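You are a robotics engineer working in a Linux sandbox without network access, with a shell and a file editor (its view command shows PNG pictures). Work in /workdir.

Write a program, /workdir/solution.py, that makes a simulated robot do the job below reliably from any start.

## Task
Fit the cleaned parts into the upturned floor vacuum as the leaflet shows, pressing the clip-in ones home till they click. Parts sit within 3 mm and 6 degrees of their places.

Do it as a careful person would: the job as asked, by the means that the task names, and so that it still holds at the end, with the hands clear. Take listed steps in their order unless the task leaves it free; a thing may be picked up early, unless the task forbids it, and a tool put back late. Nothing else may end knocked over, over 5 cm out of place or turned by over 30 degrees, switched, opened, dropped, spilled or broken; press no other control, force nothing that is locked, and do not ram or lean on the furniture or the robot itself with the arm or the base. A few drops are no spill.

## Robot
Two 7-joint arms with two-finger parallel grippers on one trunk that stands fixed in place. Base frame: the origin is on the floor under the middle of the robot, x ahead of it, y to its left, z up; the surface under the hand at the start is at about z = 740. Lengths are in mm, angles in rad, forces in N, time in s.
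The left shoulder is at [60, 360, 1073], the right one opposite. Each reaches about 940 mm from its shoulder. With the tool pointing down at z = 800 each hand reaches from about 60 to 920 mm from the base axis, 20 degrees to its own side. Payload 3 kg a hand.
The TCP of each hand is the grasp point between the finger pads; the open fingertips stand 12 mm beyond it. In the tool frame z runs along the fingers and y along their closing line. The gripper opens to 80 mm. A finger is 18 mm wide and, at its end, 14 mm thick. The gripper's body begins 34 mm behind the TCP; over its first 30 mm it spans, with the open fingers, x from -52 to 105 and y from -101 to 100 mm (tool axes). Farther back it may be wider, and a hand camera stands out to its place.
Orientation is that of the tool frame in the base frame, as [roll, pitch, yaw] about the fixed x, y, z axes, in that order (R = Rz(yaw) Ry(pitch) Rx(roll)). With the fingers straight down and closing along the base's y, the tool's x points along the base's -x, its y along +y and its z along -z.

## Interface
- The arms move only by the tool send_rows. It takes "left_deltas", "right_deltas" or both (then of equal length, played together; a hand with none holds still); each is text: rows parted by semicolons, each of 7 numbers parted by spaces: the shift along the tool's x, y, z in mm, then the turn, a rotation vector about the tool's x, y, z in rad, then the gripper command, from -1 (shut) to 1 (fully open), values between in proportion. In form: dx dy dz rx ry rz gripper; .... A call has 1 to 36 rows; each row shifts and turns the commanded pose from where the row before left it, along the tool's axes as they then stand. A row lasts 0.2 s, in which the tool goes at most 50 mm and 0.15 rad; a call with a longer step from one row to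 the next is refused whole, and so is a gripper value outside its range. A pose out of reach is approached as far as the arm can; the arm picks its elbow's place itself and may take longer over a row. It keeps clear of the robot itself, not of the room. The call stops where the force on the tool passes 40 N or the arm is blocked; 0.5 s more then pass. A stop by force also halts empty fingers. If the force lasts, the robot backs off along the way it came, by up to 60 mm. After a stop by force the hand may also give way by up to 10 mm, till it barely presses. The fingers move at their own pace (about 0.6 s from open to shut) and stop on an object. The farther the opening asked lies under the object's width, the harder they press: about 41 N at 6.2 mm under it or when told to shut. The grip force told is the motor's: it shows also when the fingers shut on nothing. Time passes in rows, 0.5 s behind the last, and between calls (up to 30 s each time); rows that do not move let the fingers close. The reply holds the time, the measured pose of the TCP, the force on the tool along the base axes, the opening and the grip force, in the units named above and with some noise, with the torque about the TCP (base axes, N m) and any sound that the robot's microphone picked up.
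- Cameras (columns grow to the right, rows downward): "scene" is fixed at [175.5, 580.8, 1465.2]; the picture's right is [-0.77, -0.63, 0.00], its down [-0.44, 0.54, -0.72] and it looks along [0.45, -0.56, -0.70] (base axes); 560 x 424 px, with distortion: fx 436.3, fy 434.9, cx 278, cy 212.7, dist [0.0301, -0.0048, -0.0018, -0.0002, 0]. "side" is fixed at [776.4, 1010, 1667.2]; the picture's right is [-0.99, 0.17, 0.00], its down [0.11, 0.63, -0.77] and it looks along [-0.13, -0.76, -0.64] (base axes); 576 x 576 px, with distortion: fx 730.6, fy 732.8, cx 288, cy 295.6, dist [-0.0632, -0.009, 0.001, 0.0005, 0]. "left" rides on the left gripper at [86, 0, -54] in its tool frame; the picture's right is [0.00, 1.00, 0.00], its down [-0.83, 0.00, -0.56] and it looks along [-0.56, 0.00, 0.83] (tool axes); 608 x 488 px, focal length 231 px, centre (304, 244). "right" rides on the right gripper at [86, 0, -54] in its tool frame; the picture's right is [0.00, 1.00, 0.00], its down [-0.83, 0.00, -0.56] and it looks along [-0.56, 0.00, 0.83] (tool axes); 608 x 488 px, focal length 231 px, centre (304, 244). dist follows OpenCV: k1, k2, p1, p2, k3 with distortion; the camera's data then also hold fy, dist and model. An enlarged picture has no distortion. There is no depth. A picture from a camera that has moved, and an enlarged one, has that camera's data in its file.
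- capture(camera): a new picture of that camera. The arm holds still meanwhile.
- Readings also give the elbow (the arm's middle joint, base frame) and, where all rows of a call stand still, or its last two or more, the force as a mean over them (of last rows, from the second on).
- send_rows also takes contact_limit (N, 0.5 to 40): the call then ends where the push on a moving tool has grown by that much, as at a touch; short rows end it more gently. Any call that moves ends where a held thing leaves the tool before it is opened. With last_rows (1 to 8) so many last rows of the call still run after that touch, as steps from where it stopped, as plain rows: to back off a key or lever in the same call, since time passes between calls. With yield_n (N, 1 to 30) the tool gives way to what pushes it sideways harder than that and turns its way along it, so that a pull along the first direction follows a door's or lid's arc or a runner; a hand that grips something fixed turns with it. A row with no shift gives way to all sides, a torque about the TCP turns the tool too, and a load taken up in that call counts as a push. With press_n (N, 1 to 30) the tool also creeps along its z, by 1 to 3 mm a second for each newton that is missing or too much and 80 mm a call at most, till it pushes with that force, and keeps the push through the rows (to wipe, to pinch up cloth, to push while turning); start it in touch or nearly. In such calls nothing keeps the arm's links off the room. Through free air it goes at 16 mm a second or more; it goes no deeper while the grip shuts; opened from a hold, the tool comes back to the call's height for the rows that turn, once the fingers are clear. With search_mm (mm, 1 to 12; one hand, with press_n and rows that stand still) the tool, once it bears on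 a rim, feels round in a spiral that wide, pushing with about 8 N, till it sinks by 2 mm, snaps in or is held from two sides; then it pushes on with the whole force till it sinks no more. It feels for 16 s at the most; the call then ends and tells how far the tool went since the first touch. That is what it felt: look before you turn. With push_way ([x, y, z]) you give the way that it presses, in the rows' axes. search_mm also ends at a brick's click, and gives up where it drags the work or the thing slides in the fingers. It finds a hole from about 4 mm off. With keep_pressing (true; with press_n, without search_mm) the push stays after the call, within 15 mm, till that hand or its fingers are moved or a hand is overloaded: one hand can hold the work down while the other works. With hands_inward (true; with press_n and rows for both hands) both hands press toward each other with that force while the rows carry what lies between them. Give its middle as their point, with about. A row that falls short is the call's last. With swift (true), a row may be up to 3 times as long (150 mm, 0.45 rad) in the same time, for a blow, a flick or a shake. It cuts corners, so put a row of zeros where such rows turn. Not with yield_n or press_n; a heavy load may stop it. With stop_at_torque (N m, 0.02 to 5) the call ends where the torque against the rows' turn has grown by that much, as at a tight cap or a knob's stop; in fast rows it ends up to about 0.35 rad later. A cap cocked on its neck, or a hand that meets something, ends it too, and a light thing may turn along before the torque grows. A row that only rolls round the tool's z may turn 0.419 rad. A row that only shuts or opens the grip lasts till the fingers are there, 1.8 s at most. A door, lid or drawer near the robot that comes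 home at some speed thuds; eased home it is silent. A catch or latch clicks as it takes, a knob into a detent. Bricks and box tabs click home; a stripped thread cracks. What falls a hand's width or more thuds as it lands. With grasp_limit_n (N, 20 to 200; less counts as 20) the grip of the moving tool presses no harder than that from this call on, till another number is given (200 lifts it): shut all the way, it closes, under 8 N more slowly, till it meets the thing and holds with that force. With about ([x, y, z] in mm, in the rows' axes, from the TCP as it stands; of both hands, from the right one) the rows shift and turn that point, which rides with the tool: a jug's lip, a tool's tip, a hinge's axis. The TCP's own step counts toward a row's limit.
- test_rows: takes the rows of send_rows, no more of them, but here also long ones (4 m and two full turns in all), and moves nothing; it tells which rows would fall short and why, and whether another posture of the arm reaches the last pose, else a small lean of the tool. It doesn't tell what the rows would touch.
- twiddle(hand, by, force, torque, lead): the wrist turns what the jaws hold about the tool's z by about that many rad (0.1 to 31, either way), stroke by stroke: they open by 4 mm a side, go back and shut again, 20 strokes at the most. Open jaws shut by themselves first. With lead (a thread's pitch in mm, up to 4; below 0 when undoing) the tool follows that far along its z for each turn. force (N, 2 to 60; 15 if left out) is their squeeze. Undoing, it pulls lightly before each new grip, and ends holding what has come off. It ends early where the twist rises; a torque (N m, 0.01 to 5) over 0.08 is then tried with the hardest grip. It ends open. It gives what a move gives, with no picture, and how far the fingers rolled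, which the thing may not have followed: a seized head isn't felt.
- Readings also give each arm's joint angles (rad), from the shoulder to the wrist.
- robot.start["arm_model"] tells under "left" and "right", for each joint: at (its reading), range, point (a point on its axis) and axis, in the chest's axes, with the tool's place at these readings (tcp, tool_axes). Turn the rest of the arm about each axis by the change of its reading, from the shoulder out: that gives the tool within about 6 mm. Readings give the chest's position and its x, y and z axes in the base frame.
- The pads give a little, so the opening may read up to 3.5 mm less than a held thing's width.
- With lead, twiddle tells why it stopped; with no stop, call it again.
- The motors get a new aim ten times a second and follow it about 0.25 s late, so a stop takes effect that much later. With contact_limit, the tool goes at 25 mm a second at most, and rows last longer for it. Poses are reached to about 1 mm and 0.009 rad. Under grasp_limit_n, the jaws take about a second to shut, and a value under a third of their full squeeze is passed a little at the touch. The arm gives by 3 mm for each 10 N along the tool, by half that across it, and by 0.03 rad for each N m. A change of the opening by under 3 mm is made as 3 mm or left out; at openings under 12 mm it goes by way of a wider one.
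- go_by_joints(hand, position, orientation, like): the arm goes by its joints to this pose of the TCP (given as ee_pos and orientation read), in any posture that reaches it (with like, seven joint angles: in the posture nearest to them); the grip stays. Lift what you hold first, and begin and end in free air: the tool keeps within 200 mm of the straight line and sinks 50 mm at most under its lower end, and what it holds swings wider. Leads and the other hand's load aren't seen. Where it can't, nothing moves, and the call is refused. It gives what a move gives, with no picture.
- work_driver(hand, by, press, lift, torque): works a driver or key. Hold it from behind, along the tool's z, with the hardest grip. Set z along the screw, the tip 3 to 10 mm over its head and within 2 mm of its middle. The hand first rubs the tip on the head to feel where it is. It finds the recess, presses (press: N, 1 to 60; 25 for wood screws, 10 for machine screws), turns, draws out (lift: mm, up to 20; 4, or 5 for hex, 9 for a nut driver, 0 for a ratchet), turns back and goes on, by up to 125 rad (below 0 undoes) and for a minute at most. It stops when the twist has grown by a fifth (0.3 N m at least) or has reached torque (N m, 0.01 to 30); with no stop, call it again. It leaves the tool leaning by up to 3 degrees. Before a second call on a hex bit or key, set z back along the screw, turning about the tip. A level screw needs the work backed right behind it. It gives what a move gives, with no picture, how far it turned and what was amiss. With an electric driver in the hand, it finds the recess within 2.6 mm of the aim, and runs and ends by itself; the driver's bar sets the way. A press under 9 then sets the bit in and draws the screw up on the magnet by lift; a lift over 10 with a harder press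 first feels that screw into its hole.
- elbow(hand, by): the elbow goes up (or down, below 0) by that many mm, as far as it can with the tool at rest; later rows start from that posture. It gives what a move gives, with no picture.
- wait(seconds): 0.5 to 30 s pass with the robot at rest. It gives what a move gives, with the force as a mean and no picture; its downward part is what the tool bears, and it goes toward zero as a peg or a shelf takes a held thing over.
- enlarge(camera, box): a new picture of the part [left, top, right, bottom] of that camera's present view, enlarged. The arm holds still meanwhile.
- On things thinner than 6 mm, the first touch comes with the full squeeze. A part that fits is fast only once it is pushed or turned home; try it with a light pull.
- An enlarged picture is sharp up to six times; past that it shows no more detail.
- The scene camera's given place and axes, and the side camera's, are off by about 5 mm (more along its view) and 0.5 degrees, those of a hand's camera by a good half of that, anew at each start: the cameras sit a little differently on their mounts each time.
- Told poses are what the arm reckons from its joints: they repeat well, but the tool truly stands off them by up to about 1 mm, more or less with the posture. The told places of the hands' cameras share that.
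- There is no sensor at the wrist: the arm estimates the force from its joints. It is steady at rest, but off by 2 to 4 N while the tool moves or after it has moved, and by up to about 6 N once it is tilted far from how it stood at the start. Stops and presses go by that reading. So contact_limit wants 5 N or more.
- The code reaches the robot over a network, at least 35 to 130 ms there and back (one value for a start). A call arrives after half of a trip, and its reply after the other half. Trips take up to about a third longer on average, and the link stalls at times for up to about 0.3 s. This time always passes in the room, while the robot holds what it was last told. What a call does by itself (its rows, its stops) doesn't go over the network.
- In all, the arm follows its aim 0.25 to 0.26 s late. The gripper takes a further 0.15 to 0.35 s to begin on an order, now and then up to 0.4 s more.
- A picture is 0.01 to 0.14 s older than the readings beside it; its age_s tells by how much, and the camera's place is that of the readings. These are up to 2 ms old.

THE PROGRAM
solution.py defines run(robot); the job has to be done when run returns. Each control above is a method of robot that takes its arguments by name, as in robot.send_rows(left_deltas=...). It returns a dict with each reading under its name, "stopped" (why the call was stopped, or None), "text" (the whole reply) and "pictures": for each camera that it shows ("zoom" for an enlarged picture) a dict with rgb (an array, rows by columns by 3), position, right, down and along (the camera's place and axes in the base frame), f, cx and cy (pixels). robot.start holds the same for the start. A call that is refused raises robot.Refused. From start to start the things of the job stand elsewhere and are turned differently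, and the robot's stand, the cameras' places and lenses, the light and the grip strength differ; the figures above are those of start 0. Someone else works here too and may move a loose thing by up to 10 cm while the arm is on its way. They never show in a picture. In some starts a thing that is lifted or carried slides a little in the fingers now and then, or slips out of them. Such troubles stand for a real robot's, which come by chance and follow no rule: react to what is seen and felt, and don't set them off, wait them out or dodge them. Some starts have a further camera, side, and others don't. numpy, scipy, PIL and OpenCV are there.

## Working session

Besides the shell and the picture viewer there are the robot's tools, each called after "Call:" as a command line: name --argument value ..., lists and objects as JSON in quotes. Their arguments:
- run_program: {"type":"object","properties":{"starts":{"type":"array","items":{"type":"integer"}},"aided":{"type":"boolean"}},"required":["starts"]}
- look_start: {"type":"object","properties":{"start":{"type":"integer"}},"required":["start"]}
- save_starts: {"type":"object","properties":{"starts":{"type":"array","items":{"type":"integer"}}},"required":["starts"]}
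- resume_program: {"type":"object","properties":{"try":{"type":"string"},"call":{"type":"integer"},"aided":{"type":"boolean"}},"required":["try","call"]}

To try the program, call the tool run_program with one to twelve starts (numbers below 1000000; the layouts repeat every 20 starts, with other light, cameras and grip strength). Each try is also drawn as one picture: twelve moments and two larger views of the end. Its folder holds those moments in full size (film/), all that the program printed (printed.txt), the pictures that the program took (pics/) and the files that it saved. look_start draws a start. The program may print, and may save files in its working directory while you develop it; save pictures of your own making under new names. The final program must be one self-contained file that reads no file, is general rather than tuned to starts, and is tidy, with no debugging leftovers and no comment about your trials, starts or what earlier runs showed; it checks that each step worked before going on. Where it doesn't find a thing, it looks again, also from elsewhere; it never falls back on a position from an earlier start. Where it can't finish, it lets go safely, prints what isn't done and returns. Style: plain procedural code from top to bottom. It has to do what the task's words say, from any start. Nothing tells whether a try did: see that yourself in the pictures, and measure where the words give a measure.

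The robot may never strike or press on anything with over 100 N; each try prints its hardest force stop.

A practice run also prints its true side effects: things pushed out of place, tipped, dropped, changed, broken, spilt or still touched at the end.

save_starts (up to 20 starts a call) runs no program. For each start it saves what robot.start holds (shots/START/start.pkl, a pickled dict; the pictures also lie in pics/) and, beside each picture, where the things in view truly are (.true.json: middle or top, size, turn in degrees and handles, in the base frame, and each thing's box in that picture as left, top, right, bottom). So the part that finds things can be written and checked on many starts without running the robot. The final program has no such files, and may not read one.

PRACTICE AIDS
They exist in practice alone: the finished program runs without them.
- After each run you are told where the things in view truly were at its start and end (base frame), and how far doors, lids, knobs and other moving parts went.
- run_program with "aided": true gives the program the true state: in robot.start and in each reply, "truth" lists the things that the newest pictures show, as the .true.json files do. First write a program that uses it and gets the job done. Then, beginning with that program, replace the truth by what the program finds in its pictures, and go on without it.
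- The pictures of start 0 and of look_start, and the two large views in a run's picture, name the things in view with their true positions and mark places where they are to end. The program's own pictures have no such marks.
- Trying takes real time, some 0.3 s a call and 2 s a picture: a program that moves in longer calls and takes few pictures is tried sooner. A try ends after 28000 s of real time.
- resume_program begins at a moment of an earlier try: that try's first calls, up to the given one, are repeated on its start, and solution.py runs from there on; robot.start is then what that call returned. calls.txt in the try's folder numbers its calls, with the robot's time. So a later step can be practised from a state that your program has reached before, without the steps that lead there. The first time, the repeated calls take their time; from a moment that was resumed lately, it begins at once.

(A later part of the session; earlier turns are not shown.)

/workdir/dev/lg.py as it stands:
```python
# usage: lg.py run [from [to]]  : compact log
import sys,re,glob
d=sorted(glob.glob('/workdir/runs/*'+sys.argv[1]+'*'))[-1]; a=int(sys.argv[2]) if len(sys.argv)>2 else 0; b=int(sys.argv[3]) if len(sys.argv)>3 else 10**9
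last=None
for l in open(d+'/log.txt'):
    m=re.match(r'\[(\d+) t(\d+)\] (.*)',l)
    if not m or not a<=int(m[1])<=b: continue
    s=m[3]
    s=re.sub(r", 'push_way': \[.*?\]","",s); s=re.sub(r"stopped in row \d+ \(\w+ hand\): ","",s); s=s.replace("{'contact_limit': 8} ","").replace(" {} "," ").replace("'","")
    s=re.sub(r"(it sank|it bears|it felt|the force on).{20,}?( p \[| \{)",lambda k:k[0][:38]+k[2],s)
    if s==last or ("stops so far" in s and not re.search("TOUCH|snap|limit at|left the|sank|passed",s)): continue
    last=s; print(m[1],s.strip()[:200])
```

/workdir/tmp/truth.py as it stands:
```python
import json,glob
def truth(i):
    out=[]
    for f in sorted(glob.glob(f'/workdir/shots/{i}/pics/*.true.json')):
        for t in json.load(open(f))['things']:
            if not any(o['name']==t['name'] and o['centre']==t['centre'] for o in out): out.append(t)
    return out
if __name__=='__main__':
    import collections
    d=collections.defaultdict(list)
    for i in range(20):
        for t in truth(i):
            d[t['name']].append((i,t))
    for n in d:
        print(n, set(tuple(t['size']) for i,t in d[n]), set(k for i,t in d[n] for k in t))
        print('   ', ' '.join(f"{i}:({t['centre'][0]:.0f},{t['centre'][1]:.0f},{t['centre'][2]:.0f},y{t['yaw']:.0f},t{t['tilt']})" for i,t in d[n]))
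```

View /workdir/tmp/a.png

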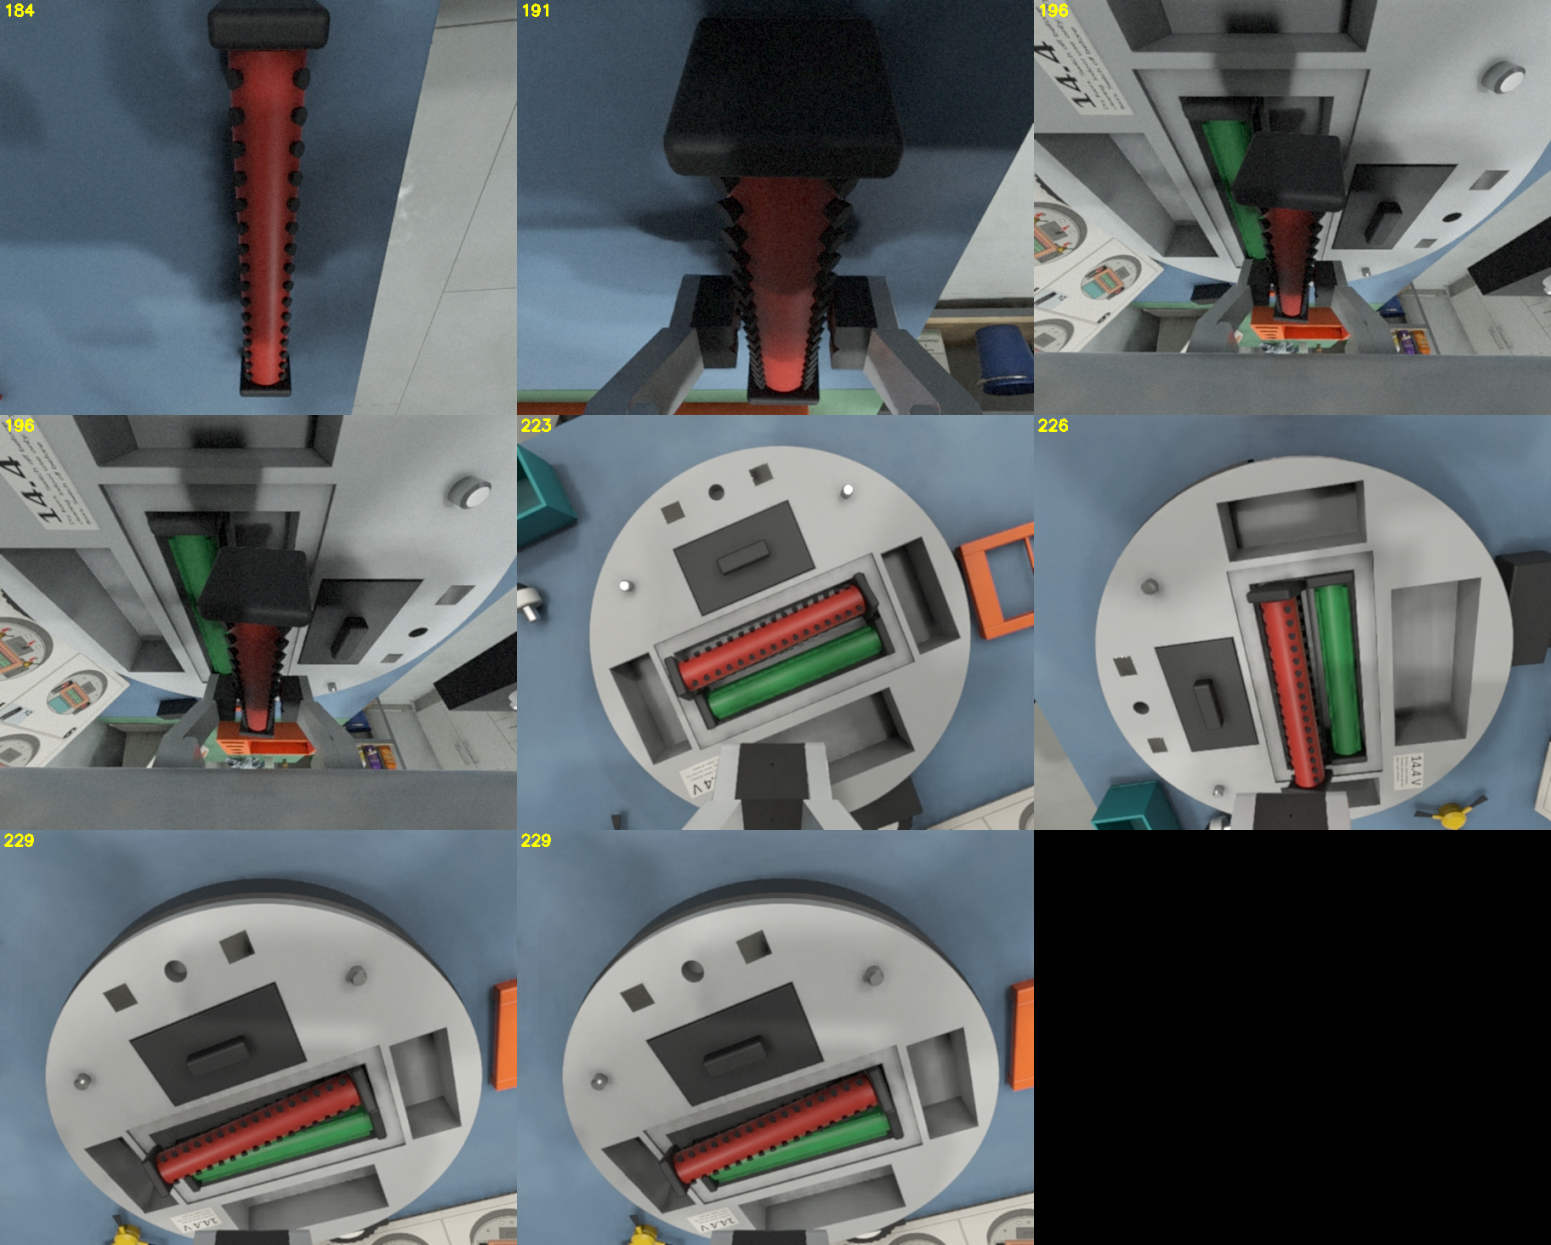

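```bash
cd /workdir && cat runs/01[678]*/log.txt | grep " held " | grep -v stopped | sed -E 's/^\[[0-9]+ t[0-9]+\] held //' | sort | awk '{print}' | sed 's/still //; s/slid //' | cut -c1-110
```

```text
battery [-0.1,0.1,-0.1] 0.82 [-0.6,0.1,0.3,-0.2] 0.81  gap 29.5
battery [-0.1,0.9,-0.1] 0.99 [0.2,0.9,-0.5,-0.3] 1.0  gap 29.6
battery [-0.1,1.2,-0.1] 1.0 [-0.8,1.2,0.6,-0.5] 1.0  gap 29.2
battery [-0.2,-0.9,-0.2] 0.77 [0,-1,-0.6,-1.0] 0.97 SLID gap 29.3
battery [-0.3,0.5,-0.4] 1.0 [0.2,0.5,-0.7,-1.7] 0.99  gap 71.4
battery [-0.6,0.1,-0.9] 0.95 [-1,-0.1,-1.3,0.7] 0.99  gap 71.7
battery [0,0,0] 1.0 [0.6,0,-0.3,-1.2] 1.0  gap 71.5
battery [0,0.4,0.1] 1.0 [-0.5,0.4,0.6,-0.2] 1.0  gap 71.3
battery [0,0.6,0.0] 0.81 [-0.3,0.6,0.2,0.4] 0.81  gap 29.2
battery [0.1,0,-0.1] 0.95 [1,0.1,-0.9,-0.3] 0.97  gap 29.2
bristle roller [-0.1,0.8,-0.1] 0.55 [-0.8,0.5,-0.2,4.3] 0.4  gap 27.2
bristle roller [-0.2,-0.2,-0.1] 0.54 [0,-1,-2.4,1.4] 0.62  gap 24.0
bristle roller [-0.3,-1.2,-0.2] 0.46 [1,-1.2,1.2,-2.3] 0.51  gap 24.0
bristle roller [0,-0.1,0] 0.55 [-0.1,-0.1,0.2,0.3] 0.56  gap 24.2
bristle roller [0,-0.6,0.0] 0.37 [1.8,-0.6,0.3,0.7] 0.48  gap 23.6
bristle roller [0,0,-0.1] 0.49 [0.4,0,-0.7,0.2] 0.47  gap 27.2
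bristle roller [0,0.6,0] 0.47 [0.4,0.8,-0.3,0.3] 0.47  gap 24.1
bristle roller [0.2,-0.4,0.0] 0.49 [0.2,-0.2,-0.9,2.6] 0.58  gap 24.1
bristle roller [0.4,-0.9,0] 0.41 [1.3,-0.8,0,0.9] 0.54  gap 24.1
brush [-0.1,-0.3,-0.2] 0.59 [-1.4,-0.3,-0.1,0.0] 0.81 SLID gap 22.8
brush [-0.1,-0.6,-0.1] 0.86 [-0.5,-0.6,0,-2.0] 0.97  gap 22.7
brush [-0.1,-1.2,-0.1] 0.9 [-1,-1.2,0.4,-1.4] 0.96  gap 22.4
brush [-0.1,0,0.0] 0.9 [-0.2,0,-0.4,-1.9] 0.94  gap 22.2
brush [-0.1,0.1,0.0] 0.86 [-0.4,0.1,-0.1,-1.5] 0.94  gap 22.2
brush [-0.1,0.2,-0.1] 1.0 [-0.6,0.2,0.2,-0.7] 1.0  gap 23.0
brush [-0.1,0.5,-0.2] 0.77 [0.3,0.5,-0.6,0.0] 0.75  gap 22.8
brush [-0.1,0.9,-0.2] 0.58 [-1.5,0.9,-0.2,-0.9] 0.93 SLID gap 23.0
brush [-0.1,1,-0.1] 0.57 [-2.3,1,0.1,0.2] 0.93 SLID gap 22.7
brush [-0.2,-0.1,-0.1] 0.86 [-0.7,-0.1,-0.1,-0.9] 0.92  gap 22.2
brush [-0.2,0.5,-0.2] 0.44 [-0.8,0.4,0.1,1.3] 0.56  gap 22.8
brush [-0.4,0.9,-0.4] 0.79 [-1.1,1,-0.5,-1.5] 0.94  gap 22.7
brush [0,-0.1,0.0] 0.79 [-0.2,-0.1,-0.4,-1.7] 0.93  gap 22.9
brush [0,-0.7,0.2] 0.87 [-0.3,-0.7,-0.1,-1.9] 0.91  gap 23.0
brush [0,-0.9,-0.1] 0.89 [-0.5,-0.9,0.3,-0.4] 0.88  gap 22.8
brush [0,0.1,0.0] 0.86 [0.1,0.2,0.5,-2.2] 0.97  gap 22.8
brush [0,0.3,0.2] 0.86 [-0.7,0.3,0.1,-1.9] 0.92  gap 22.7
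brush [0,0.6,0.0] 0.98 [-0.1,0.6,-0.4,-2.2] 0.93  gap 22.4
brush [0,0.9,0.1] 0.9 [-0.2,0.9,-0.3,-1.6] 0.95  gap 22.4
brush [0,0.9,0.2] 0.94 [-0.6,0.9,0.3,-1.6] 0.95  gap 22.4
brush [0.1,-0.3,0.3] 0.87 [-0.3,-0.3,0.1,-1.5] 0.93  gap 22.6
brush [0.1,-0.4,0.2] 0.93 [0.2,-0.4,-0.1,-1.1] 0.94  gap 22.6
brush [0.1,-0.8,0.1] 0.13 [0.5,-0.3,0.5,7.7] 0.55 SLID gap 22.6
brush [0.1,0,0.3] 0.76 [-0.1,0,0.3,-1.0] 0.84  gap 22.9
brush [0.1,0.2,0.1] 0.42 [1.1,0.2,1.6,-1.6] 0.91 SLID gap 22.8
brush [0.1,0.2,0.2] 0.88 [-0.4,0.2,0.3,-1.3] 0.93  gap 22.6
brush [0.1,0.5,0.1] 0.84 [0,0.5,0.4,-1.8] 0.95  gap 22.6
brush [0.1,0.7,0.2] 0.99 [0.5,0.6,-0.4,-2.0] 0.93  gap 22.7
brush [0.2,-0.2,0.3] 0.94 [0.3,-0.2,0,-1.4] 0.94  gap 22.6
brush [0.2,-0.2,0.3] 0.94 [0.3,-0.2,0.1,-1.2] 0.93  gap 23.0
brush [0.2,-0.2,0.3] 0.98 [0.4,-0.1,-0.1,-1.7] 0.92  gap 22.6
brush [0.2,-0.2,0.4] 0.9 [0.1,-0.2,0.2,-1.9] 0.92  gap 22.7
brush [0.2,-0.3,0.3] 0.67 [0.3,-0.4,0.1,-2.3] 0.88 SLID gap 22.7
brush [0.2,-0.7,0.3] 0.71 [0.3,-0.6,0.3,-1.8] 0.93 SLID gap 22.9
brush [0.2,-1.1,0.2] 0.77 [0.2,-1,0,-0.9] 0.82  gap 22.8
brush [0.2,0,0.2] 0.98 [0.2,0,-0.2,-1.7] 0.93  gap 22.6
brush [0.2,0.5,0.2] 0.97 [0.6,0.6,-0.4,-2.0] 0.92  gap 22.7
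brush [0.3,-0.5,0.4] 0.5 [1.4,-0.4,0,-1.6] 0.94 SLID gap 22.7
brush [0.3,0,0.4] 0.85 [0.2,-0.1,0.4,-1.2] 0.81  gap 22.7
brush [0.3,0.2,0.4] 0.78 [0.6,0.3,0.2,-1.8] 0.94  gap 22.6
brush [0.3,0.5,0.4] 0.49 [0.8,0.5,0.8,-2.0] 0.93 SLID gap 22.4
brush [0.3,0.6,0.4] 0.5 [0.6,0.6,0.8,-1.5] 0.91 SLID gap 22.8
caster [0,-0.1,0.0] 0.0 [-1.6,0.2,-3.6,-0.1] 0.07  gap 22.8
caster [0,-0.1,0] 0.08 [-1.8,0.2,-2.5,-0.2] 0.2  gap 22.8
caster [0,-0.2,0] 0.45 [2.1,-0.1,0.8,0] 0.52  gap 22.4
caster [0,-1.3,0] 1.0 [0.3,-1.3,-0.2,0] 1.0  gap 22.5
caster [0,0,0.0] 0.79 [0.1,0,-0.1,0.7] 0.76  gap 22.4
caster [0,0,0] 0.69 [0.1,0,-0.2,0.2] 0.69  gap 22.9
caster [0,0,0] 0.74 [-0.4,0,0.1,1.8] 0.83  gap 22.3
caster [0,0.1,0] 0.62 [0.2,0.1,-0.3,0.1] 0.65  gap 22.7
caster [0,0.3,0.0] 0.8 [-0.1,0.1,-0.6,0.2] 0.68  gap 22.3
caster [0,0.4,0] 0.36 [3.6,0.4,-0.8,0.6] 0.35  gap 22.7
caster [0,0.8,0.1] 0.63 [-0.1,0.8,0.3,-0.2] 0.67  gap 22.4
caster [0.1,-0.1,0.1] 0.8 [0.6,-0.1,0.1,0.1] 0.79  gap 22.7
caster [0.1,-0.2,0.1] 0.67 [4.1,0,-0.2,0.5] 0.45  gap 22.3
cover [-0.1,-0.1,-0.2] 0.72 [-0.1,-0.1,-0.6,-0.2] 0.72  gap 10.9
cover [-0.1,0.2,-0.1] 0.76 [-0.5,0.2,0.2,0] 0.76  gap 10.9
cover [-0.1,0.3,0.0] 0.68 [-0.6,0.3,0.5,0.0] 0.69  gap 10.8
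cover [-0.1,1.2,-0.1] 0.45 [-0.7,1.2,0,0.1] 0.43  gap 10.9
cover [-0.2,-0.5,-0.5] 0.85 [0.7,-0.5,-1.3,-0.7] 0.8  gap 34.9
cover [-0.2,-0.9,-0.2] 0.58 [-1.4,-0.8,0.1,0.3] 0.92 SLID gap 10.8
cover [-0.2,0.1,-0.3] 0.96 [0.3,0.1,-1.1,-0.3] 0.95  gap 10.9
cover [-0.2,0.6,-0.3] 0.86 [0.4,0.5,-1.4,-0.2] 0.86  gap 11.2
cover [-0.3,0.9,-0.3] 0.94 [0.1,0.8,-1.1,-0.2] 0.94  gap 10.9
cover [0,-0.9,0.0] 0.24 [-0.1,0.3,3.5,0.1] 0.91 SLID gap 10.9
cover [0,0.2,0] 0.77 [2.6,0.2,-0.2,-1.2] 0.73  gap 10.9
cover [0,0.4,0.0] 0.8 [-0.2,0.4,0.2,0.0] 0.8  gap 10.9
cover [0,0.6,-0.1] 0.84 [1.3,0.6,-1.4,-0.2] 0.82  gap 11.2
cover [0,0.6,0] 0.98 [-0.1,0.6,0,0.3] 0.98  gap 10.9
cover [0.3,-1.4,0.2] 1.0 [1,-1.4,-0.3,-0.1] 1.0  gap 10.9
cup [-0.3,-0.2,0.2] 0.98 [-0.8,-0.2,0.6,0.1] 0.97  gap 2.4
cup [0,-0.1,-0.1] 1.0 [0.1,-0.1,-0.1,-0.3] 1.0  gap 2.4
cup [0,-0.2,0.1] 1.0 [-0.1,-0.2,0.2,0.4] 1.0  gap 2.5
cup [0,-0.3,0.2] 0.98 [-0.1,-0.3,0.3,0.2] 0.98  gap 2.3
cup [0,-0.3,0] 1.0 [0,-0.3,-0.1,0.4] 1.0  gap 2.5
cup [0,0.7,-0.1] 1.0 [-0.1,0.7,-0.2,0.4] 1.0  gap 2.2
cup [0.1,-0.4,-0.2] 0.98 [0.6,-0.4,-0.5,-0.2] 0.98  gap 2.3
cup [0.4,-0.3,0.1] 1.0 [0.8,-0.3,-0.1,0.2] 1.0  gap 2.2
filter [-0.1,0.2,-0.1] 0.5 [0,0.2,-0.4,0.2] 0.52  gap 38.1
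filter [-0.1,0.3,-0.2] 0.98 [2.5,-0.2,-3.3,-1.5] 0.73  gap 38.1
filter [-0.1,0.6,-0.1] 0.98 [-0.1,0.5,-0.3,0.4] 0.93  gap 38.1
filter [0,0.4,0] 0.99 [0.5,0.4,-0.4,0.0] 0.99  gap 38.2
filter [0.1,-0.3,0.1] 0.94 [0.4,-0.3,0,0.4] 0.97  gap 38.0
filter [0.1,0,0.1] 0.99 [0.6,0,-0.3,0.4] 1.0  gap 37.8
filter [0.2,-0.1,0.1] 0.7 [0.8,0,-0.4,0.3] 0.69  gap 38.2
filter [0.6,1,0.7] 0.98 [1.5,1,0.4,0.1] 0.98  gap 40.9
guard [-0.2,0,-0.1] 0.84 [-0.2,0,-0.2,0.2] 0.83  gap 9.0
guard [-0.3,-0.4,-0.3] 0.77 [-0.3,-0.4,-0.5,-0.1] 0.76  gap 8.9
guard [-0.5,0,0.1] 0.42 [-1.3,0,6.2,-0.6] 0.96 SLID gap 8.7
guard [0,-0.3,0.1] 0.92 [-0.1,-0.4,0.4,0.6] 0.95  gap 8.8
guard [0,0.1,0.1] 0.9 [-0.1,0.1,0.4,0.1] 0.93  gap 8.8
guard [0,0.7,-0.2] 0.88 [0.1,0.7,-0.4,0.1] 0.89  gap 9.0
guard [0.2,-0.2,0.3] 0.85 [0.1,-0.3,0.9,0.2] 0.87  gap 9.0
guard [0.3,-0.3,0.1] 0.91 [0.4,-0.3,0.1,0.1] 0.91  gap 8.8
lid [-0.1,-0.2,0.0] 0.95 [-0.3,-0.2,0.4,-0.4] 0.95  gap 49.0
lid [-0.1,-0.2,0] 0.78 [0,-0.2,0.5,0.5] 0.96 SLID gap 49.0
lid [-0.1,0.1,-0.1] 0.82 [-0.2,0.1,-0.1,-0.1] 0.82  gap 49.0
lid [-0.1,1.3,0] 0.96 [-0.3,1.3,0.1,-0.4] 0.97  gap 49.0
lid [-0.2,-1.3,-0.1] 0.91 [-0.2,-1.3,-0.2,-0.2] 0.95  gap 49.0
lid [-0.2,0.1,-0.1] 0.96 [-0.2,0.1,-0.2,-0.2] 0.96  gap 49.0
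lid [-0.3,-0.1,-0.3] 0.92 [-0.6,-0.1,-0.3,-0.3] 0.91  gap 49.0
lid [0,-1.1,0.0] 0.36 [-1.2,0.2,3.8,-0.3] 0.82 SLID gap 48.8
lid [0,0.2,0.0] 0.79 [1,0.2,0.7,0.2] 0.89  gap 49.1
lid [0.1,-0.3,-0.2] 0.92 [0.5,-0.3,-1,-0.4] 0.92  gap 49.0
lid [0.1,-2.5,0.1] 0.8 [0.2,-2.5,0.3,0.6] 0.8  gap 49.0
lid [0.2,-0.5,0.2] 0.98 [0.4,-0.6,0.8,0] 1.0  gap 49.1
lid [0.2,2.1,0.0] 0.69 [1.3,2,-0.4,-0.2] 0.83  gap 49.0
lid [0.4,-0.2,0.4] 0.78 [0.8,-0.2,0.6,-0.1] 0.98 SLID gap 49.0
rubber roller [-0.1,-0.3,0.0] 0.75 [0.1,-0.3,-0.2,-1.2] 0.79  gap 23.8
rubber roller [-0.1,0.7,-0.1] 0.92 [0,0.8,-0.6,0.5] 0.92  gap 24.1
rubber roller [-0.3,-0.3,-0.1] 0.94 [-0.4,-0.3,0.4,0.1] 0.93  gap 24.1
rubber roller [-0.3,0,-0.1] 0.9 [-0.4,0,-0.1,0.3] 0.9  gap 23.9
rubber roller [-0.4,0.1,-0.1] 0.94 [-0.1,0.2,-1.7,-0.3] 0.92  gap 24.1
rubber roller [-0.6,0.5,-0.2] 0.31 [-1.2,0.7,0,0] 0.52 SLID gap 24.1
rubber roller [0,-0.2,0.0] 0.76 [0,-0.2,0,-0.9] 0.79  gap 23.8
rubber roller [0,-0.5,-0.1] 0.91 [0.4,-0.4,-1.8,-0.1] 0.91  gap 24.2
rubber roller [0,0,0] 0.28 [2.1,-0.3,-3.8,0.8] 0.55 SLID gap 24.1
rubber roller [0,0.2,0.0] 0.89 [-0.1,0.3,0.5,0.5] 0.87  gap 24.1
rubber roller [0,0.8,0.0] 0.51 [-1.5,0.7,0,-2.1] 0.77 SLID gap 23.8
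rubber roller [0.1,-0.4,-0.1] 0.83 [0.9,-0.3,-2.7,-0.5] 0.86  gap 24.2
rubber roller [0.1,0,0.0] 0.72 [0.4,-0.1,-0.1,-1.2] 0.8  gap 23.8
rubber roller [0.2,0.2,0] 0.87 [0.8,0.1,-2.1,-0.9] 0.95  gap 24.1
rubber roller [0.3,1,0] 0.58 [1.2,1,-3.5,1.1] 0.56  gap 24.3
wheel [-0.1,-0.1,-0.1] 0.66 [0.5,-0.1,-1.1,-0.1] 0.81  gap 18.0
wheel [-0.1,-0.3,-0.2] 0.84 [0.8,-0.2,-1.2,-0.6] 0.77  gap 76.2
wheel [-0.1,-0.3,-0.3] 0.96 [0.4,-0.4,-0.7,0.7] 0.96  gap 76.0
wheel [-0.1,0,-0.1] 0.4 [-0.3,0,-1.4,-0.8] 0.55  gap 18.0
wheel [-0.1,0,-0.2] 0.59 [0.4,0.1,-0.7,-1.9] 0.63  gap 76.0
wheel [-0.1,0.1,-0.1] 0.65 [0.4,0.1,-1.2,0] 0.8  gap 17.9
wheel [-0.1,0.3,-0.1] 0.7 [-0.2,0.3,0.1,-0.3] 0.76  gap 18.0
wheel [-0.1,0.7,-0.1] 0.57 [-0.4,0.7,-0.8,-1.4] 0.75 SLID gap 18.0
wheel [-0.2,-0.1,-0.3] 0.74 [0.3,-0.2,-0.8,0.6] 0.79  gap 76.2
wheel [-0.2,0,-0.4] 0.77 [0.3,0,-1.1,1.1] 0.76  gap 76.2
wheel [-0.2,0,-0.4] 0.88 [0.1,0,-0.7,0.5] 0.87  gap 76.2
wheel [-0.2,0,-0.4] 0.98 [0.1,0,-0.7,0.3] 0.98  gap 76.2
wheel [-0.2,0.4,-0.2] 0.85 [-0.8,0.5,-0.5,0.6] 0.9  gap 59.2
wheel [-0.2,0.4,-0.2] 1.0 [-0.8,0.4,0.2,0.1] 1.0  gap 76.0
wheel [-0.3,0.6,-0.4] 0.6 [-0.5,0.6,-0.5,-0.5] 0.6  gap 76.0
wheel [-0.4,-0.3,-0.6] 1.0 [-0.5,-0.3,-0.6,0.3] 1.0  gap 76.2
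wheel [-0.4,0.3,-0.7] 1.0 [-0.2,0.4,-0.8,0.8] 1.0  gap 76.0
wheel [-0.5,-0.4,-0.7] 0.98 [-0.4,-0.4,-0.8,0.4] 0.98  gap 76.0
wheel [-0.8,0,-1.3] 1.0 [-0.1,0,-1.8,1.2] 1.0  gap 76.0
wheel [0,-0.1,0] 0.58 [0.1,-0.1,-0.6,-0.2] 0.58  gap 18.0
wheel [0,-0.2,-0.2] 0.8 [1.6,-0.1,-0.9,-0.8] 0.82  gap 76.0
wheel [0,-0.2,0.0] 0.5 [-0.1,-0.2,0.2,0.1] 0.51  gap 17.9
wheel [0,-0.3,0.0] 0.42 [-0.2,-0.3,0.4,-0.1] 0.41  gap 18.0
wheel [0,-0.3,0] 0.46 [0,-0.3,-0.1,0.6] 0.46  gap 18.0
wheel [0,-0.3,0] 0.53 [-0.4,-0.3,-0.3,0.0] 0.54  gap 18.0
wheel [0,-0.4,0] 0.9 [0,-0.3,0,-0.2] 0.91  gap 59.7
wheel [0,-0.6,-0.1] 0.88 [0.4,-0.5,-0.7,0.3] 0.88  gap 76.0
wheel [0,0,0] 0.39 [0,0,-0.1,0.2] 0.39  gap 18.0
wheel [0,0.1,-0.1] 0.64 [2.4,0.5,-2.7,1.9] 0.47  gap 18.0
wheel [0,0.1,-0.1] 0.85 [0.5,0.1,-0.6,-0.1] 0.8  gap 76.0
wheel [0,0.3,-0.1] 0.46 [0.6,0.3,-1.2,0] 0.66 SLID gap 18.0
wheel [0,0.8,0.0] 0.27 [0.1,0.8,3.1,-0.2] 0.93 SLID gap 59.4
wheel [0.1,-0.7,0.1] 0.74 [0.5,-0.8,-0.2,0.3] 0.73  gap 76.0
wheel [0.2,0,-0.1] 0.82 [1.7,-0.1,-1,-0.7] 0.86  gap 76.2
```

```bash
cd /workdir && python3 dev/lg.py 018_start104 143 204 | cut -c1-170;  python3 dev/lg.py 018_start104 266 281| cut -c1-170; python3 dev/lg.py 018_start103 329 425 | grep -v test_rows | cut -c1-170
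```

```text
143 ===== rubber roller right [0,0,21.5,0,0,0.0] [512.6,-60.3,771.8] True 3.99
147 last look rubber roller [-0.8,-0.1,0] 0.09 0.59
154 gripped rubber roller 24.1 [0.3,-0.1,0.2,-0.2,-0.4,0] pushed [-0.1] 0.13
154 pick failed 24.1
170 again rubber roller 4 [(0.79, False), (0.66, True), (0.63, True)] at [430, 207, 755] tilt 0
174 ===== rubber roller right [1.8,0,23.4,0,15,0.0] [512.6,-60.3,771.8] True 5.28
178 last look rubber roller [-1,0,0.0] 0.02 0.82
185 gripped rubber roller 24.1 [-0.7,0.6,0.2,0.1,-0.3,0.2] pushed [-0.6] 0.07
185 pick failed 24.1
201 again rubber roller 4 [(0.78, False), (0.62, True), (0.61, True)] at [428, 207, 755] tilt 0
203 ===== rubber roller left [-1.8,0,23.4,-23.5,0,178.5] [512.6,-60.3,771.8] True 5.34
268 ===== bristle roller right [1.8,0,23.4,0,15,0.0] [479.6,-59.6,771.7] True 5.43
272 last look bristle roller [-0.4,-0.6,0.0] 0.02 0.45
279 gripped bristle roller 24.1 [0.1,0,0.2,-0.1,0.1,-0.1] pushed [0.0] 0.11
279 pick failed 24.1
329 ===== lid left [0,0,16.5,0,0,180.0] [415.4,172.7,802.2] True 2.96
333 last look lid [0.3,-0.4,0] 0.3 1.0
340 gripped lid 49.0 [0.2,0.2,0.4,-0.1,-0.2,-0.2] pushed [0.0] 0.8
344 held lid still [-0.2,0.1,-0.1] 0.96 slid [-0.2,0.1,-0.2,-0.2] 0.96  gap 49.0
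345 chassis [0.2,-0.5,-0.1,0,0,0.0] 1.0
348 TOUCH p [416.6,170.2,821.4] F [2.7,-1.4,-1.4] gap 49.0
348 down lid short 2.51 [-0.2,-1.2,4.3] enough 4.01
349 {press_n: 9, search_mm: 4}  {the left tool went since the first touch: [1.5, 0.4, -0.1]} p [418.3,170.5,821.1] F [-0.8,-0.4,5.5] gap 49.0
349 felt lid [1.6,-0.9,4.0]
356 TOUCH p [417,170.8,831.2] F [2.2,-1,-1.3] gap 0.0
357 pressed lid [0.5,-0.8,5.0] [1.7, -0.4, 11.1] 0
360 {press_n: 15, search_mm: 3} the force on the tool passed its limit {the left tool went since the first touch: [2.9, 0.6, 0.1]} p [419,172,831.4] F [2.2,-0.6,-0.6] gap
360 pressed lid [2.6,0.6,5.4] [2.2, -0.6, -0.6] 0
362 TOUCH p [416.8,171.4,831.3] F [2.3,0.3,0.7] gap 0.0
363 {press_n: 15, search_mm: 3} the force on the tool passed its limit {the left tool went since the first touch: [0.8, 1.9, 0.2]} p [417.6,173.4,831.5] F [1.7,-1.8,-0.6]
363 pressed lid [1.2,2,5.5] [1.7, -1.8, -0.6] 0
364 NOT HOME lid
376 again lid 4 [(0.26, True), (0.25, True), (0.09, True)] at [418, 172, 812] tilt 3
382 out of reach right [0,0,16.5,0,0,0.0]
384 ===== lid right [0,0,16.5,0,0,180.0] [415.6,172.2,802.0] True 1.2
388 last look lid [-0.1,-0.2,0] 0.02 0.99
395 gripped lid 49.0 [0.2,-0.1,0.3,-0.1,-0.1,0.0] pushed [-0.4] 0.49
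399 held lid still [-0.2,-1.3,-0.1] 0.91 slid [-0.2,-1.3,-0.2,-0.2] 0.95  gap 49.0
400 chassis [-0.1,0.4,-0.2,0,0,0.0] 1.0
403 TOUCH p [415.8,171.7,822.2] F [-2.4,-1.8,2.6] gap 49.0
403 down lid short 2.42 [0,0.3,4.4] enough 3.92
404 {press_n: 9, search_mm: 4}  {the right tool went since the first touch: [0.3, 1.6, -0.3]} p [416.1,173.4,821.9] F [-4.3,-4.2,7.9] gap 49.0
404 felt lid [0.4,1.9,4.0]
408 held lid still [0.2,2.1,0.0] 0.69 slid [1.3,2,-0.4,-0.2] 0.83  gap 49.0
409 chassis [-0.2,0.1,0.2,0,0,-0.2] 0.89
412 down lid short 2.51 [0,0.6,2.3] enough 4.01
420 {press_n: 10}  {heard: snap} p [415.8,173.8,827.4] F [-5.3,-5.6,9.7] gap 0.0
420 pressed lid [0.2,1.1,0.6] [-5.3, -5.6, 9.7] 1
425 ===== wheel left [-8,0,24,0,-57,0.0] [583.8,398.8,754.9] False 23.88
```

```bash
cd /workdir && grep -E "calibrated|chassis found" runs/018_start104/log.txt runs/018_start103/log.txt runs/018_start105/log.txt runs/018_start118/log.txt runs/017*/log.txt| cut -c1-200; cat dev/rv.py; cat tmp/t14.py; python3 dev/lg.py 018_start104 | grep -E "=====|gripped|held" | cut -c1-130
```

```text
runs/018_start104/log.txt:[40 t41] chassis found 0.92 [(np.float32(-0.212), 0.62), (np.float32(-0.095), 0.28)]
runs/018_start104/log.txt:[52 t60] calibrated right 10 [-0.8,-0.4,0.5,0.1,0.1,-0.2,-0.9,-0.2,-2.8,0.1,0,0.1] 0.95 [487.9,-59.8,798.9,0.1,0,-90.0]
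runs/018_start104/log.txt:[66 t84] calibrated left 10 [-0.2,1.1,-1.7,-0.1,-0.1,0.1,-1.4,1,5.4,0.2,0.1,0.2] 0.9 [489,-59.6,797.3,0,0,-90.0]
runs/018_start103/log.txt:[40 t42] chassis found 0.91 [(np.float32(-0.22), 0.64), (np.float32(-0.093), 0.29)]
runs/018_start103/log.txt:[52 t62] calibrated right 10 [-2.7,1.4,-0.8,0,0,0,-0.5,1.4,1.1,-0.2,0.1,-0.1] 0.94 [415,87.9,797.9,0,0,-0.3]
runs/018_start103/log.txt:[66 t87] calibrated left 10 [0.7,-0.8,-0.8,-0.1,0,0,3.6,-1.8,0.7,0,-0.3,0.1] 0.96 [415.6,87.1,797.2,0,0,-0.4]
runs/018_start103/log.txt:[658 t1016] chassis found 0.87 [(np.float32(-0.216), 0.67), (np.float32(-0.114), 0.4)]
runs/018_start105/log.txt:[40 t41] chassis found 0.77 [(np.float32(-0.23), 0.59), (np.float32(-0.091), 0.29)]
runs/018_start105/log.txt:[52 t60] calibrated right 10 [-2.5,0.9,1.6,0,0,-0.1,3.4,0.9,3,0,-0.1,-0.1] 0.97 [425.7,106.6,798.2,0,0,-168.1]
runs/018_start105/log.txt:[66 t84] calibrated left 10 [-0.4,1.1,-0.6,0,0,0,-0.1,1.5,-2.8,-0.3,0.1,-0.1] 0.96 [426.3,105.6,797.6,0,0,-168.1]
runs/018_start118/log.txt:[40 t39] chassis found 0.93 [(np.float32(-0.215), 0.72), (np.float32(-0.093), 0.3)]
runs/018_start118/log.txt:[52 t59] calibrated right 10 [-3.7,3.3,-3.4,0,0,0,0.3,0.1,-7.5,-0.1,-0.1,-0.3] 0.93 [589.8,140.7,798.1,0,0,-90.0]
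runs/018_start118/log.txt:[66 t83] calibrated left 10 [0.9,-1,-0.1,0,0,0,1,0,2.8,-0.2,0.3,0.2] 0.92 [588.8,139.8,798.1,0,0,-90.0]
runs/018_start118/log.txt:[270 t406] chassis found 0.92 [(np.float32(-0.244), 0.82), (np.float32(-0.112), 0.32)]
runs/018_start118/log.txt:[328 t502] chassis found 0.94 [(np.float32(-0.244), 0.85), (np.float32(-0.107), 0.35)]
runs/017_start66/log.txt:[40 t40] chassis found 0.84 [(np.float32(-0.229), 0.77), (np.float32(-0.089), 0.4)]
runs/017_start66/log.txt:[52 t60] calibrated right 10 [-4.2,-1.2,0.1,0,0.1,-0.2,-1,0.5,-10.6,0.1,0.1,0.4] 0.92 [592.4,94.3,798.4,0,0.1,-90.9]
runs/017_start66/log.txt:[66 t84] calibrated left 10 [1.4,-1,-1.4,0,-0.1,0,1.9,-3.1,0,-0.1,0.1,0.2] 0.94 [591.4,92.9,797,0,0,-90.9]
runs/017_start70/log.txt:[40 t41] chassis found 0.89 [(np.float32(-0.204), 0.56), (np.float32(-0.092), 0.25)]
runs/017_start70/log.txt:[52 t59] calibrated right 10 [-0.4,-0.8,3.8,0,0.1,-0.1,3.3,-0.4,-0.8,0.1,0.1,-0.2] 0.88 [489.9,-9.2,798.6,0.1,0.1,-90.1]
runs/017_start70/log.txt:[66 t84] calibrated left 10 [-0.1,-1,-1.2,0,-0.1,0.2,-1.4,-1.8,-2.5,-0.1,0.1,-0.1] 0.89 [488.9,-9.1,797.4,0,0,-89.9]
runs/017_start70/log.txt:[218 t290] chassis found 0.92 [(np.float32(-0.229), 0.83), (np.float32(-0.091), 0.35)]
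runs/017_start70/log.txt:[309 t448] chassis found 0.93 [(np.float32(-0.234), 0.82), (np.float32(-0.098), 0.34)]
runs/017_start73/log.txt:[40 t41] chassis found 0.91 [(np.float32(-0.222), 0.72), (np.float32(-0.093), 0.34)]
runs/017_start73/log.txt:[52 t60] calibrated right 10 [-0.3,5.6,1.2,0,0.1,0,2,1.8,4,0,0.2,-0.5] 0.95 [539.5,89.4,799.1,0.1,0.1,-90.0]
runs/017_start73/log.txt:[66 t84] calibrated left 10 [-0.9,-0.8,-1.6,0,-0.1,0,2,5.1,1.3,0,0,-0.1] 0.93 [538.8,90.3,797.5,0,0,-90.0]
runs/017_start73/log.txt:[124 t182] chassis found 0.92 [(np.float32(-0.233), 0.9), (np.float32(-0.092), 0.39)]
runs/017_start73/log.txt:[182 t278] chassis found 0.93 [(np.float32(-0.232), 0.89), (np.float32(-0.091), 0.35)]
runs/017_start73/log.txt:[404 t596] chassis found 0.92 [(np.float32(-0.273), 0.75), (np.float32(-0.099), 0.38)]
runs/017_start73/log.txt:[587 t871] chassis found 0.87 [(np.float32(-0.248), 0.62), (np.float32(-0.104), 0.34)]
runs/017_start73/log.txt:[644 t950] chassis found 0.88 [(np.float32(-0.267), 0.67), (np.float32(-0.105), 0.36)]
runs/017_start78/log.txt:[40 t44] chassis found 0.89 [(np.float32(-0.225), 0.64), (np.float32(-0.083), 0.22)]
runs/017_start78/log.txt:[53 t64] calibrated right 9 [4.8,-1.7,1.2,0,0,0.1,1.1,-2.8,-4.2,0,-0.1,0.1] 0.92 [588.2,139.9,797.2,0,0,-90.0]
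runs/017_start78/log.txt:[67 t89] calibrated left 10 [-0.6,0.8,0.6,0,0,0.1,-1.1,1.2,-1.2,0.3,-0.3,-0.4] 0.94 [588.9,140.5,797.8,0,0,-89.9]
runs/017_start78/log.txt:[527 t786] chassis found 0.86 [(np.float32(-0.247), 0.62), (np.float32(-0.1), 0.34)]
# helpers to replay recorded views:  exec(open('/workdir/dev/rv.py').read())
import glob as _g, pickle, sys
for _f in sorted(_g.glob('/workdir/src/*.py')): exec(open(_f).read())
exec(open('/workdir/dev/hooks.py').read())
sys.path.insert(0,'/workdir/tmp')
from truth import truth
S['now']={'time_s':0}; S['offset']=dict.fromkeys(HANDS,np.eye(4))
def load(run):
    d=_g.glob(f'/workdir/runs/{run}*')[0]
    try: S.update(pickle.load(open(d+'/state.pkl','rb')))
    except Exception: pass
    return pickle.load(open(d+'/views.pkl','rb'))
def getview(r):
    S.update(pickle.loads(r['state']))
    return make_view(dict(r,rgb=cv2.imdecode(r['png'],1)),r['hand'],r['tool'],r['gap'])
def at(R,n): return min(R,key=lambda r:abs(r['call']-n))
def picture(view,items=(),label='',gamma=0.7):
    im=np.ascontiguousarray((255*(view['rgb']/255)**gamma).astype(np.uint8)[...,::-1])
    for kind,pose,col in items:
        pts=(chassis_outline(view,pose) if kind=='chassis' else part_outline(view,kind,pose))[0]
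        if len(pts):
            for u in project(view,apply(pose,pts)):
                if abs(u).max()<3000: cv2.circle(im,(int(u[0]*8),int(u[1]*8)),8,col,-1,cv2.LINE_AA,3)
    cv2.putText(im,str(label),(4,18),0,0.6,(0,255,255),2)
    return im
def sheet(ims,cols,sc=1.0,out='/workdir/tmp/a.png'):
    ims=[cv2.resize(i,None,fx=sc,fy=sc,interpolation=cv2.INTER_AREA) for i in ims]
    while len(ims)%cols: ims.append(0*ims[0])
    cv2.imwrite(out,np.vstack([np.hstack(ims[i:i+cols]) for i in range(0,len(ims),cols)]))
def idx(R,n): return int(np.argmin([abs(r['call']-n) for r in R]))
exec(open('/workdir/tmp/t8.py').read().split("if __name__")[0])
ims=[]
for spec in sys.argv[1:]:
  run,n=spec.split(':')
  for run,kind,held,r0,r1 in cases([run]):
    if r1['call']!=int(n): continue
    v=getview(r1)
    def fit(h,slack,reaches):
        q,s,w=fit_outline([v],kind,lambda q,view:(view['tool']@nudge(q)@h,camera_of(view)),slack,reaches); return nudge(q)@h,s,w
    h0,s0,w0=fit(held,[.35,1.5,.35,.3,.4,.4],(3,2,1.2)); h1,s1,w1=fit(held,[4,1.5,4,.3,5,.4],(7,5,3,2,1.2))
    print(run,r1['call'],kind,round(s0,2),round(s1,2),six(h1@inverse(held)).round(1))
    ims.append(picture(v,[(kind,v['tool']@h0,(0,0,255))],run[-2:]))
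sheet(ims[:6],3,0.9)
80 ===== battery right [-1.8,0,24.9,-23.5,0,178.5] [423.9,-59.7,774.3] True 5.32
91 gripped battery 29.2 [-0.1,-0.2,0,0.2,-0.2,0.2] pushed [0.1] 0.5
95 held battery still [-0.1,1.2,-0.1] 1.0 slid [-0.8,1.2,0.6,-0.5] 1.0  gap 29.2
110 ===== cover right [-1.8,0,19.7,-23.5,0,178.5] [424.1,-60.2,795.2] True 3.15
121 gripped cover 10.9 [-0.2,0,-0.5,-0.4,-0.1,0.1] pushed [0.1] 0.45
125 held cover still [-0.1,1.2,-0.1] 0.45 slid [-0.7,1.2,0,0.1] 0.43  gap 10.9
143 ===== rubber roller right [0,0,21.5,0,0,0.0] [512.6,-60.3,771.8] True 3.99
154 gripped rubber roller 24.1 [0.3,-0.1,0.2,-0.2,-0.4,0] pushed [-0.1] 0.13
174 ===== rubber roller right [1.8,0,23.4,0,15,0.0] [512.6,-60.3,771.8] True 5.28
185 gripped rubber roller 24.1 [-0.7,0.6,0.2,0.1,-0.3,0.2] pushed [-0.6] 0.07
203 ===== rubber roller left [-1.8,0,23.4,-23.5,0,178.5] [512.6,-60.3,771.8] True 5.34
214 gripped rubber roller 24.1 [0.1,-0.1,0.1,0,0,0.1] pushed [-0.4] 0.93
218 held rubber roller still [0,0.2,0.0] 0.89 slid [-0.1,0.3,0.5,0.5] 0.87  gap 24.1
242 ===== bristle roller right [0,0,21.5,0,0,0.0] [479.6,-59.6,771.7] True 4.89
268 ===== bristle roller right [1.8,0,23.4,0,15,0.0] [479.6,-59.6,771.7] True 5.43
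279 gripped bristle roller 24.1 [0.1,0,0.2,-0.1,0.1,-0.1] pushed [0.0] 0.11
301 ===== bristle roller left [-1.8,0,23.4,-23.5,0,178.5] [479.6,-59.6,771.7] True 6.13
312 gripped bristle roller 24.1 [0.1,0.1,0.3,0.2,0.3,0.1] pushed [-0.1] 0.68
316 held bristle roller still [0.2,-0.4,0.0] 0.49 slid [0.2,-0.2,-0.9,2.6] 0.58  gap 24.1
338 ===== guard left [-1.8,-36,17.9,-23.5,0,178.5] [495.8,-59.6,796.2] True 1.12
349 gripped guard 8.8 [0.2,0.2,0.8,0.3,-0.3,-0.2] pushed [-0.1] 0.81
353 held guard still [0,-0.3,0.1] 0.92 slid [-0.1,-0.4,0.4,0.6] 0.95  gap 8.8
371 ===== cup left [13.6,1.8,43.9,-11.8,-11.8,-89.4] [573.1,-59.6,763.6] True 5.67
382 gripped cup 2.4 [-0.1,0.3,0.4,0.3,-0.1,0.2] pushed [0] 0.7
386 held cup still [-0.3,-0.2,0.2] 0.98 slid [-0.8,-0.2,0.6,0.1] 0.97  gap 2.4
401 ===== filter left [0,0,37,0,0,-90.0] [572.7,-95.6,765.8] True 3.61
412 gripped filter 38.1 [-0.1,0.4,-0.1,-0.1,-0.2,-0.2] pushed [-0.6] 1.0
416 held filter still [-0.1,0.6,-0.1] 0.98 slid [-0.1,0.5,-0.3,0.4] 0.93  gap 38.1
433 ===== lid right [-1.8,0,18.4,-23.5,0,178.5] [573,-59.8,802.9] True 3.56
444 gripped lid 49.0 [0.4,-0.3,0.8,-0.1,0.2,-0.1] pushed [0.5] 0.4
448 held lid still [-0.1,1.3,0] 0.96 slid [-0.3,1.3,0.1,-0.4] 0.97  gap 49.0
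457 held lid still [0.1,-2.5,0.1] 0.8 slid [0.2,-2.5,0.3,0.6] 0.8  gap 49.0
477 ===== wheel left [-8,0,24,0,-33,0.0] [600,144,740.9] False 14.71
489 gripped wheel 76.2 [-0.2,0,-0.2,-0.2,-0.2,0.0] pushed [0.4] 0.72
493 held wheel still [-0.2,0,-0.4] 0.77 slid [0.3,0,-1.1,1.1] 0.76  gap 76.2
500 ===== wheel left [0,0,50,0,0,90.0] [495.9,-163.9,765.0] True 1.3
511 gripped wheel 18.0 [0.1,-0.1,-0.3,0,-0.1,0.2] pushed [0.4] 0.99
515 held wheel still [0,-0.3,0] 0.46 slid [0,-0.3,-0.1,0.6] 0.46  gap 18.0
533 ===== wheel left [-9,0,20.3,0,-90,0] [671.2,308.2,755.9] False 25.79
544 gripped wheel 76.2 [-0.3,0.2,-0.2,0.1,0.2,0.1] pushed [1.4] 0.74
548 held wheel still [0.2,0,-0.1] 0.82 slid [1.7,-0.1,-1,-0.7] 0.86  gap 76.2
555 ===== wheel left [-8,0,24,0,-37,0.0] [594,156,740.9] False 12.7
566 gripped wheel 76.2 [0.3,-0.3,-0.3,0.3,0,0.1] pushed [0.2] 0.71
570 held wheel still [-0.2,-0.1,-0.3] 0.74 slid [0.3,-0.2,-0.8,0.6] 0.79  gap 76.2
577 ===== wheel left [0,0,50,0,0,90.0] [496.8,44.1,765.5] True 1.51
588 gripped wheel 18.0 [0,0.1,0.9,-0.2,0.2,0.4] pushed [0.4] 0.85
592 held wheel still [0,-0.3,0] 0.53 slid [-0.4,-0.3,-0.3,0.0] 0.54  gap 18.0
612 ===== caster right [-5.5,0,26,0,-57,0.0] [375.5,-60.6,786.3] True 5.85
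623 gripped caster 22.4 [0,0.9,-0.1,0,0,0.1] pushed [0.3] 0.8
628 held caster still [0,-0.2,0] 0.45 slid [2.1,-0.1,0.8,0] 0.52  gap 22.4
647 ===== brush right [-3.3,-5.6,15.5,0,0,60.0] [409.6,21.3,798.5] True 0.61
658 gripped brush 22.8 [0.1,-0.3,-0.7,0.2,0.4,0.5] pushed [0.1] 0.95
662 held brush still [0,-0.9,-0.1] 0.89 slid [-0.5,-0.9,0.3,-0.4] 0.88  gap 22.8
677 ===== brush right [4.7,0,17.4,0,-15,0.0] [410.1,-141.9,798.5] True 1.03
688 gripped brush 22.8 [-0.2,-0.8,0.5,-0.1,-0.3,0.1] pushed [1.3] 0.75
692 held brush still [-0.2,0.5,-0.2] 0.44 slid [-0.8,0.4,0.1,1.3] 0.56  gap 22.8
697 {press_n: 9, search_mm: 4} it sank and bears again, or is held fr {the right tool went since the first touch: [-0.9, -2.0, 0.5
```

```bash
cd /workdir && cat tmp/t8.py; cat tmp/truth.py
```

```text
exec(open('/workdir/dev/rv.py').read())
import re,json
def cases(runs):
  for run in runs:
    R=load(run); f=f'/workdir/runs/{run}/log.txt'
    if run.startswith('010'): f=f'/workdir/runs/{run}/printed.txt'
    for l in open(f):
        l=l.replace(', ',',')
        m=re.match(r'\[(\d+) t\d+\] ===== ([a-z ]+) (left|right) (\[.*?\])',l)
        if m: kind=m[2]; g=nudge(np.array(json.loads(m[4]),float))@inverse(DOWN); first=True
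        m=re.match(r'\[(\d+) t\d+\] gripped .*?(\[.*?\])',l)
        if m: off=json.loads(m[2]); held=inverse(g@shift(off[0],0,off[2])); n0=int(m[1])
        m=re.match(r'\[(\d+) t\d+\] held ',l)
        if m and first:
            first=False; yield run,kind,held,at(R,n0),at(R,int(m[1]))
if __name__=='__main__':
  ims=[]
  for run,kind,held,r0,r1 in cases(['010_start0','012_start41','012_start42','012_start58']):
    v=getview(r1)
    def fit(h,slack,reaches):
        q,s,w=fit_outline([v],kind,lambda q,view:(view['tool']@nudge(q)@h,camera_of(view)),slack,reaches); return nudge(q)@h,s,w
    h0,s0,w0=fit(held,[.3,.3,.3,.3,.3,.3],(2,1.2)); h1,s1,w1=fit(held,[4,.4,4,.4,6,.4],(7,5,3,2,1.2))
    print(run[-2:],f"{kind:14s} tight {s0:.2f} {w0:.2f} wide {s1:.2f} {w1:.2f}",six(h1@inverse(held))[[0,2,4]].round(1))
    if kind in sys.argv or 'all' in sys.argv: ims.append(picture(v,[(kind,v['tool']@held,(0,0,255)),(kind,v['tool']@h1,(0,255,0))],run[-2:]))
  if ims: sheet(ims[:12],3,0.85)
import json,glob
def truth(i):
    out=[]
    for f in sorted(glob.glob(f'/workdir/shots/{i}/pics/*.true.json')):
        for t in json.load(open(f))['things']:
            if not any(o['name']==t['name'] and o['centre']==t['centre'] for o in out): out.append(t)
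    return out
if __name__=='__main__':
    import collections
    d=collections.defaultdict(list)
    for i in range(20):
        for t in truth(i):
            d[t['name']].append((i,t))
    for n in d:
        print(n, set(tuple(t['size']) for i,t in d[n]), set(k for i,t in d[n] for k in t))
        print('   ', ' '.join(f"{i}:({t['centre'][0]:.0f},{t['centre'][1]:.0f},{t['centre'][2]:.0f},y{t['yaw']:.0f},t{t['tilt']})" for i,t in d[n]))
```

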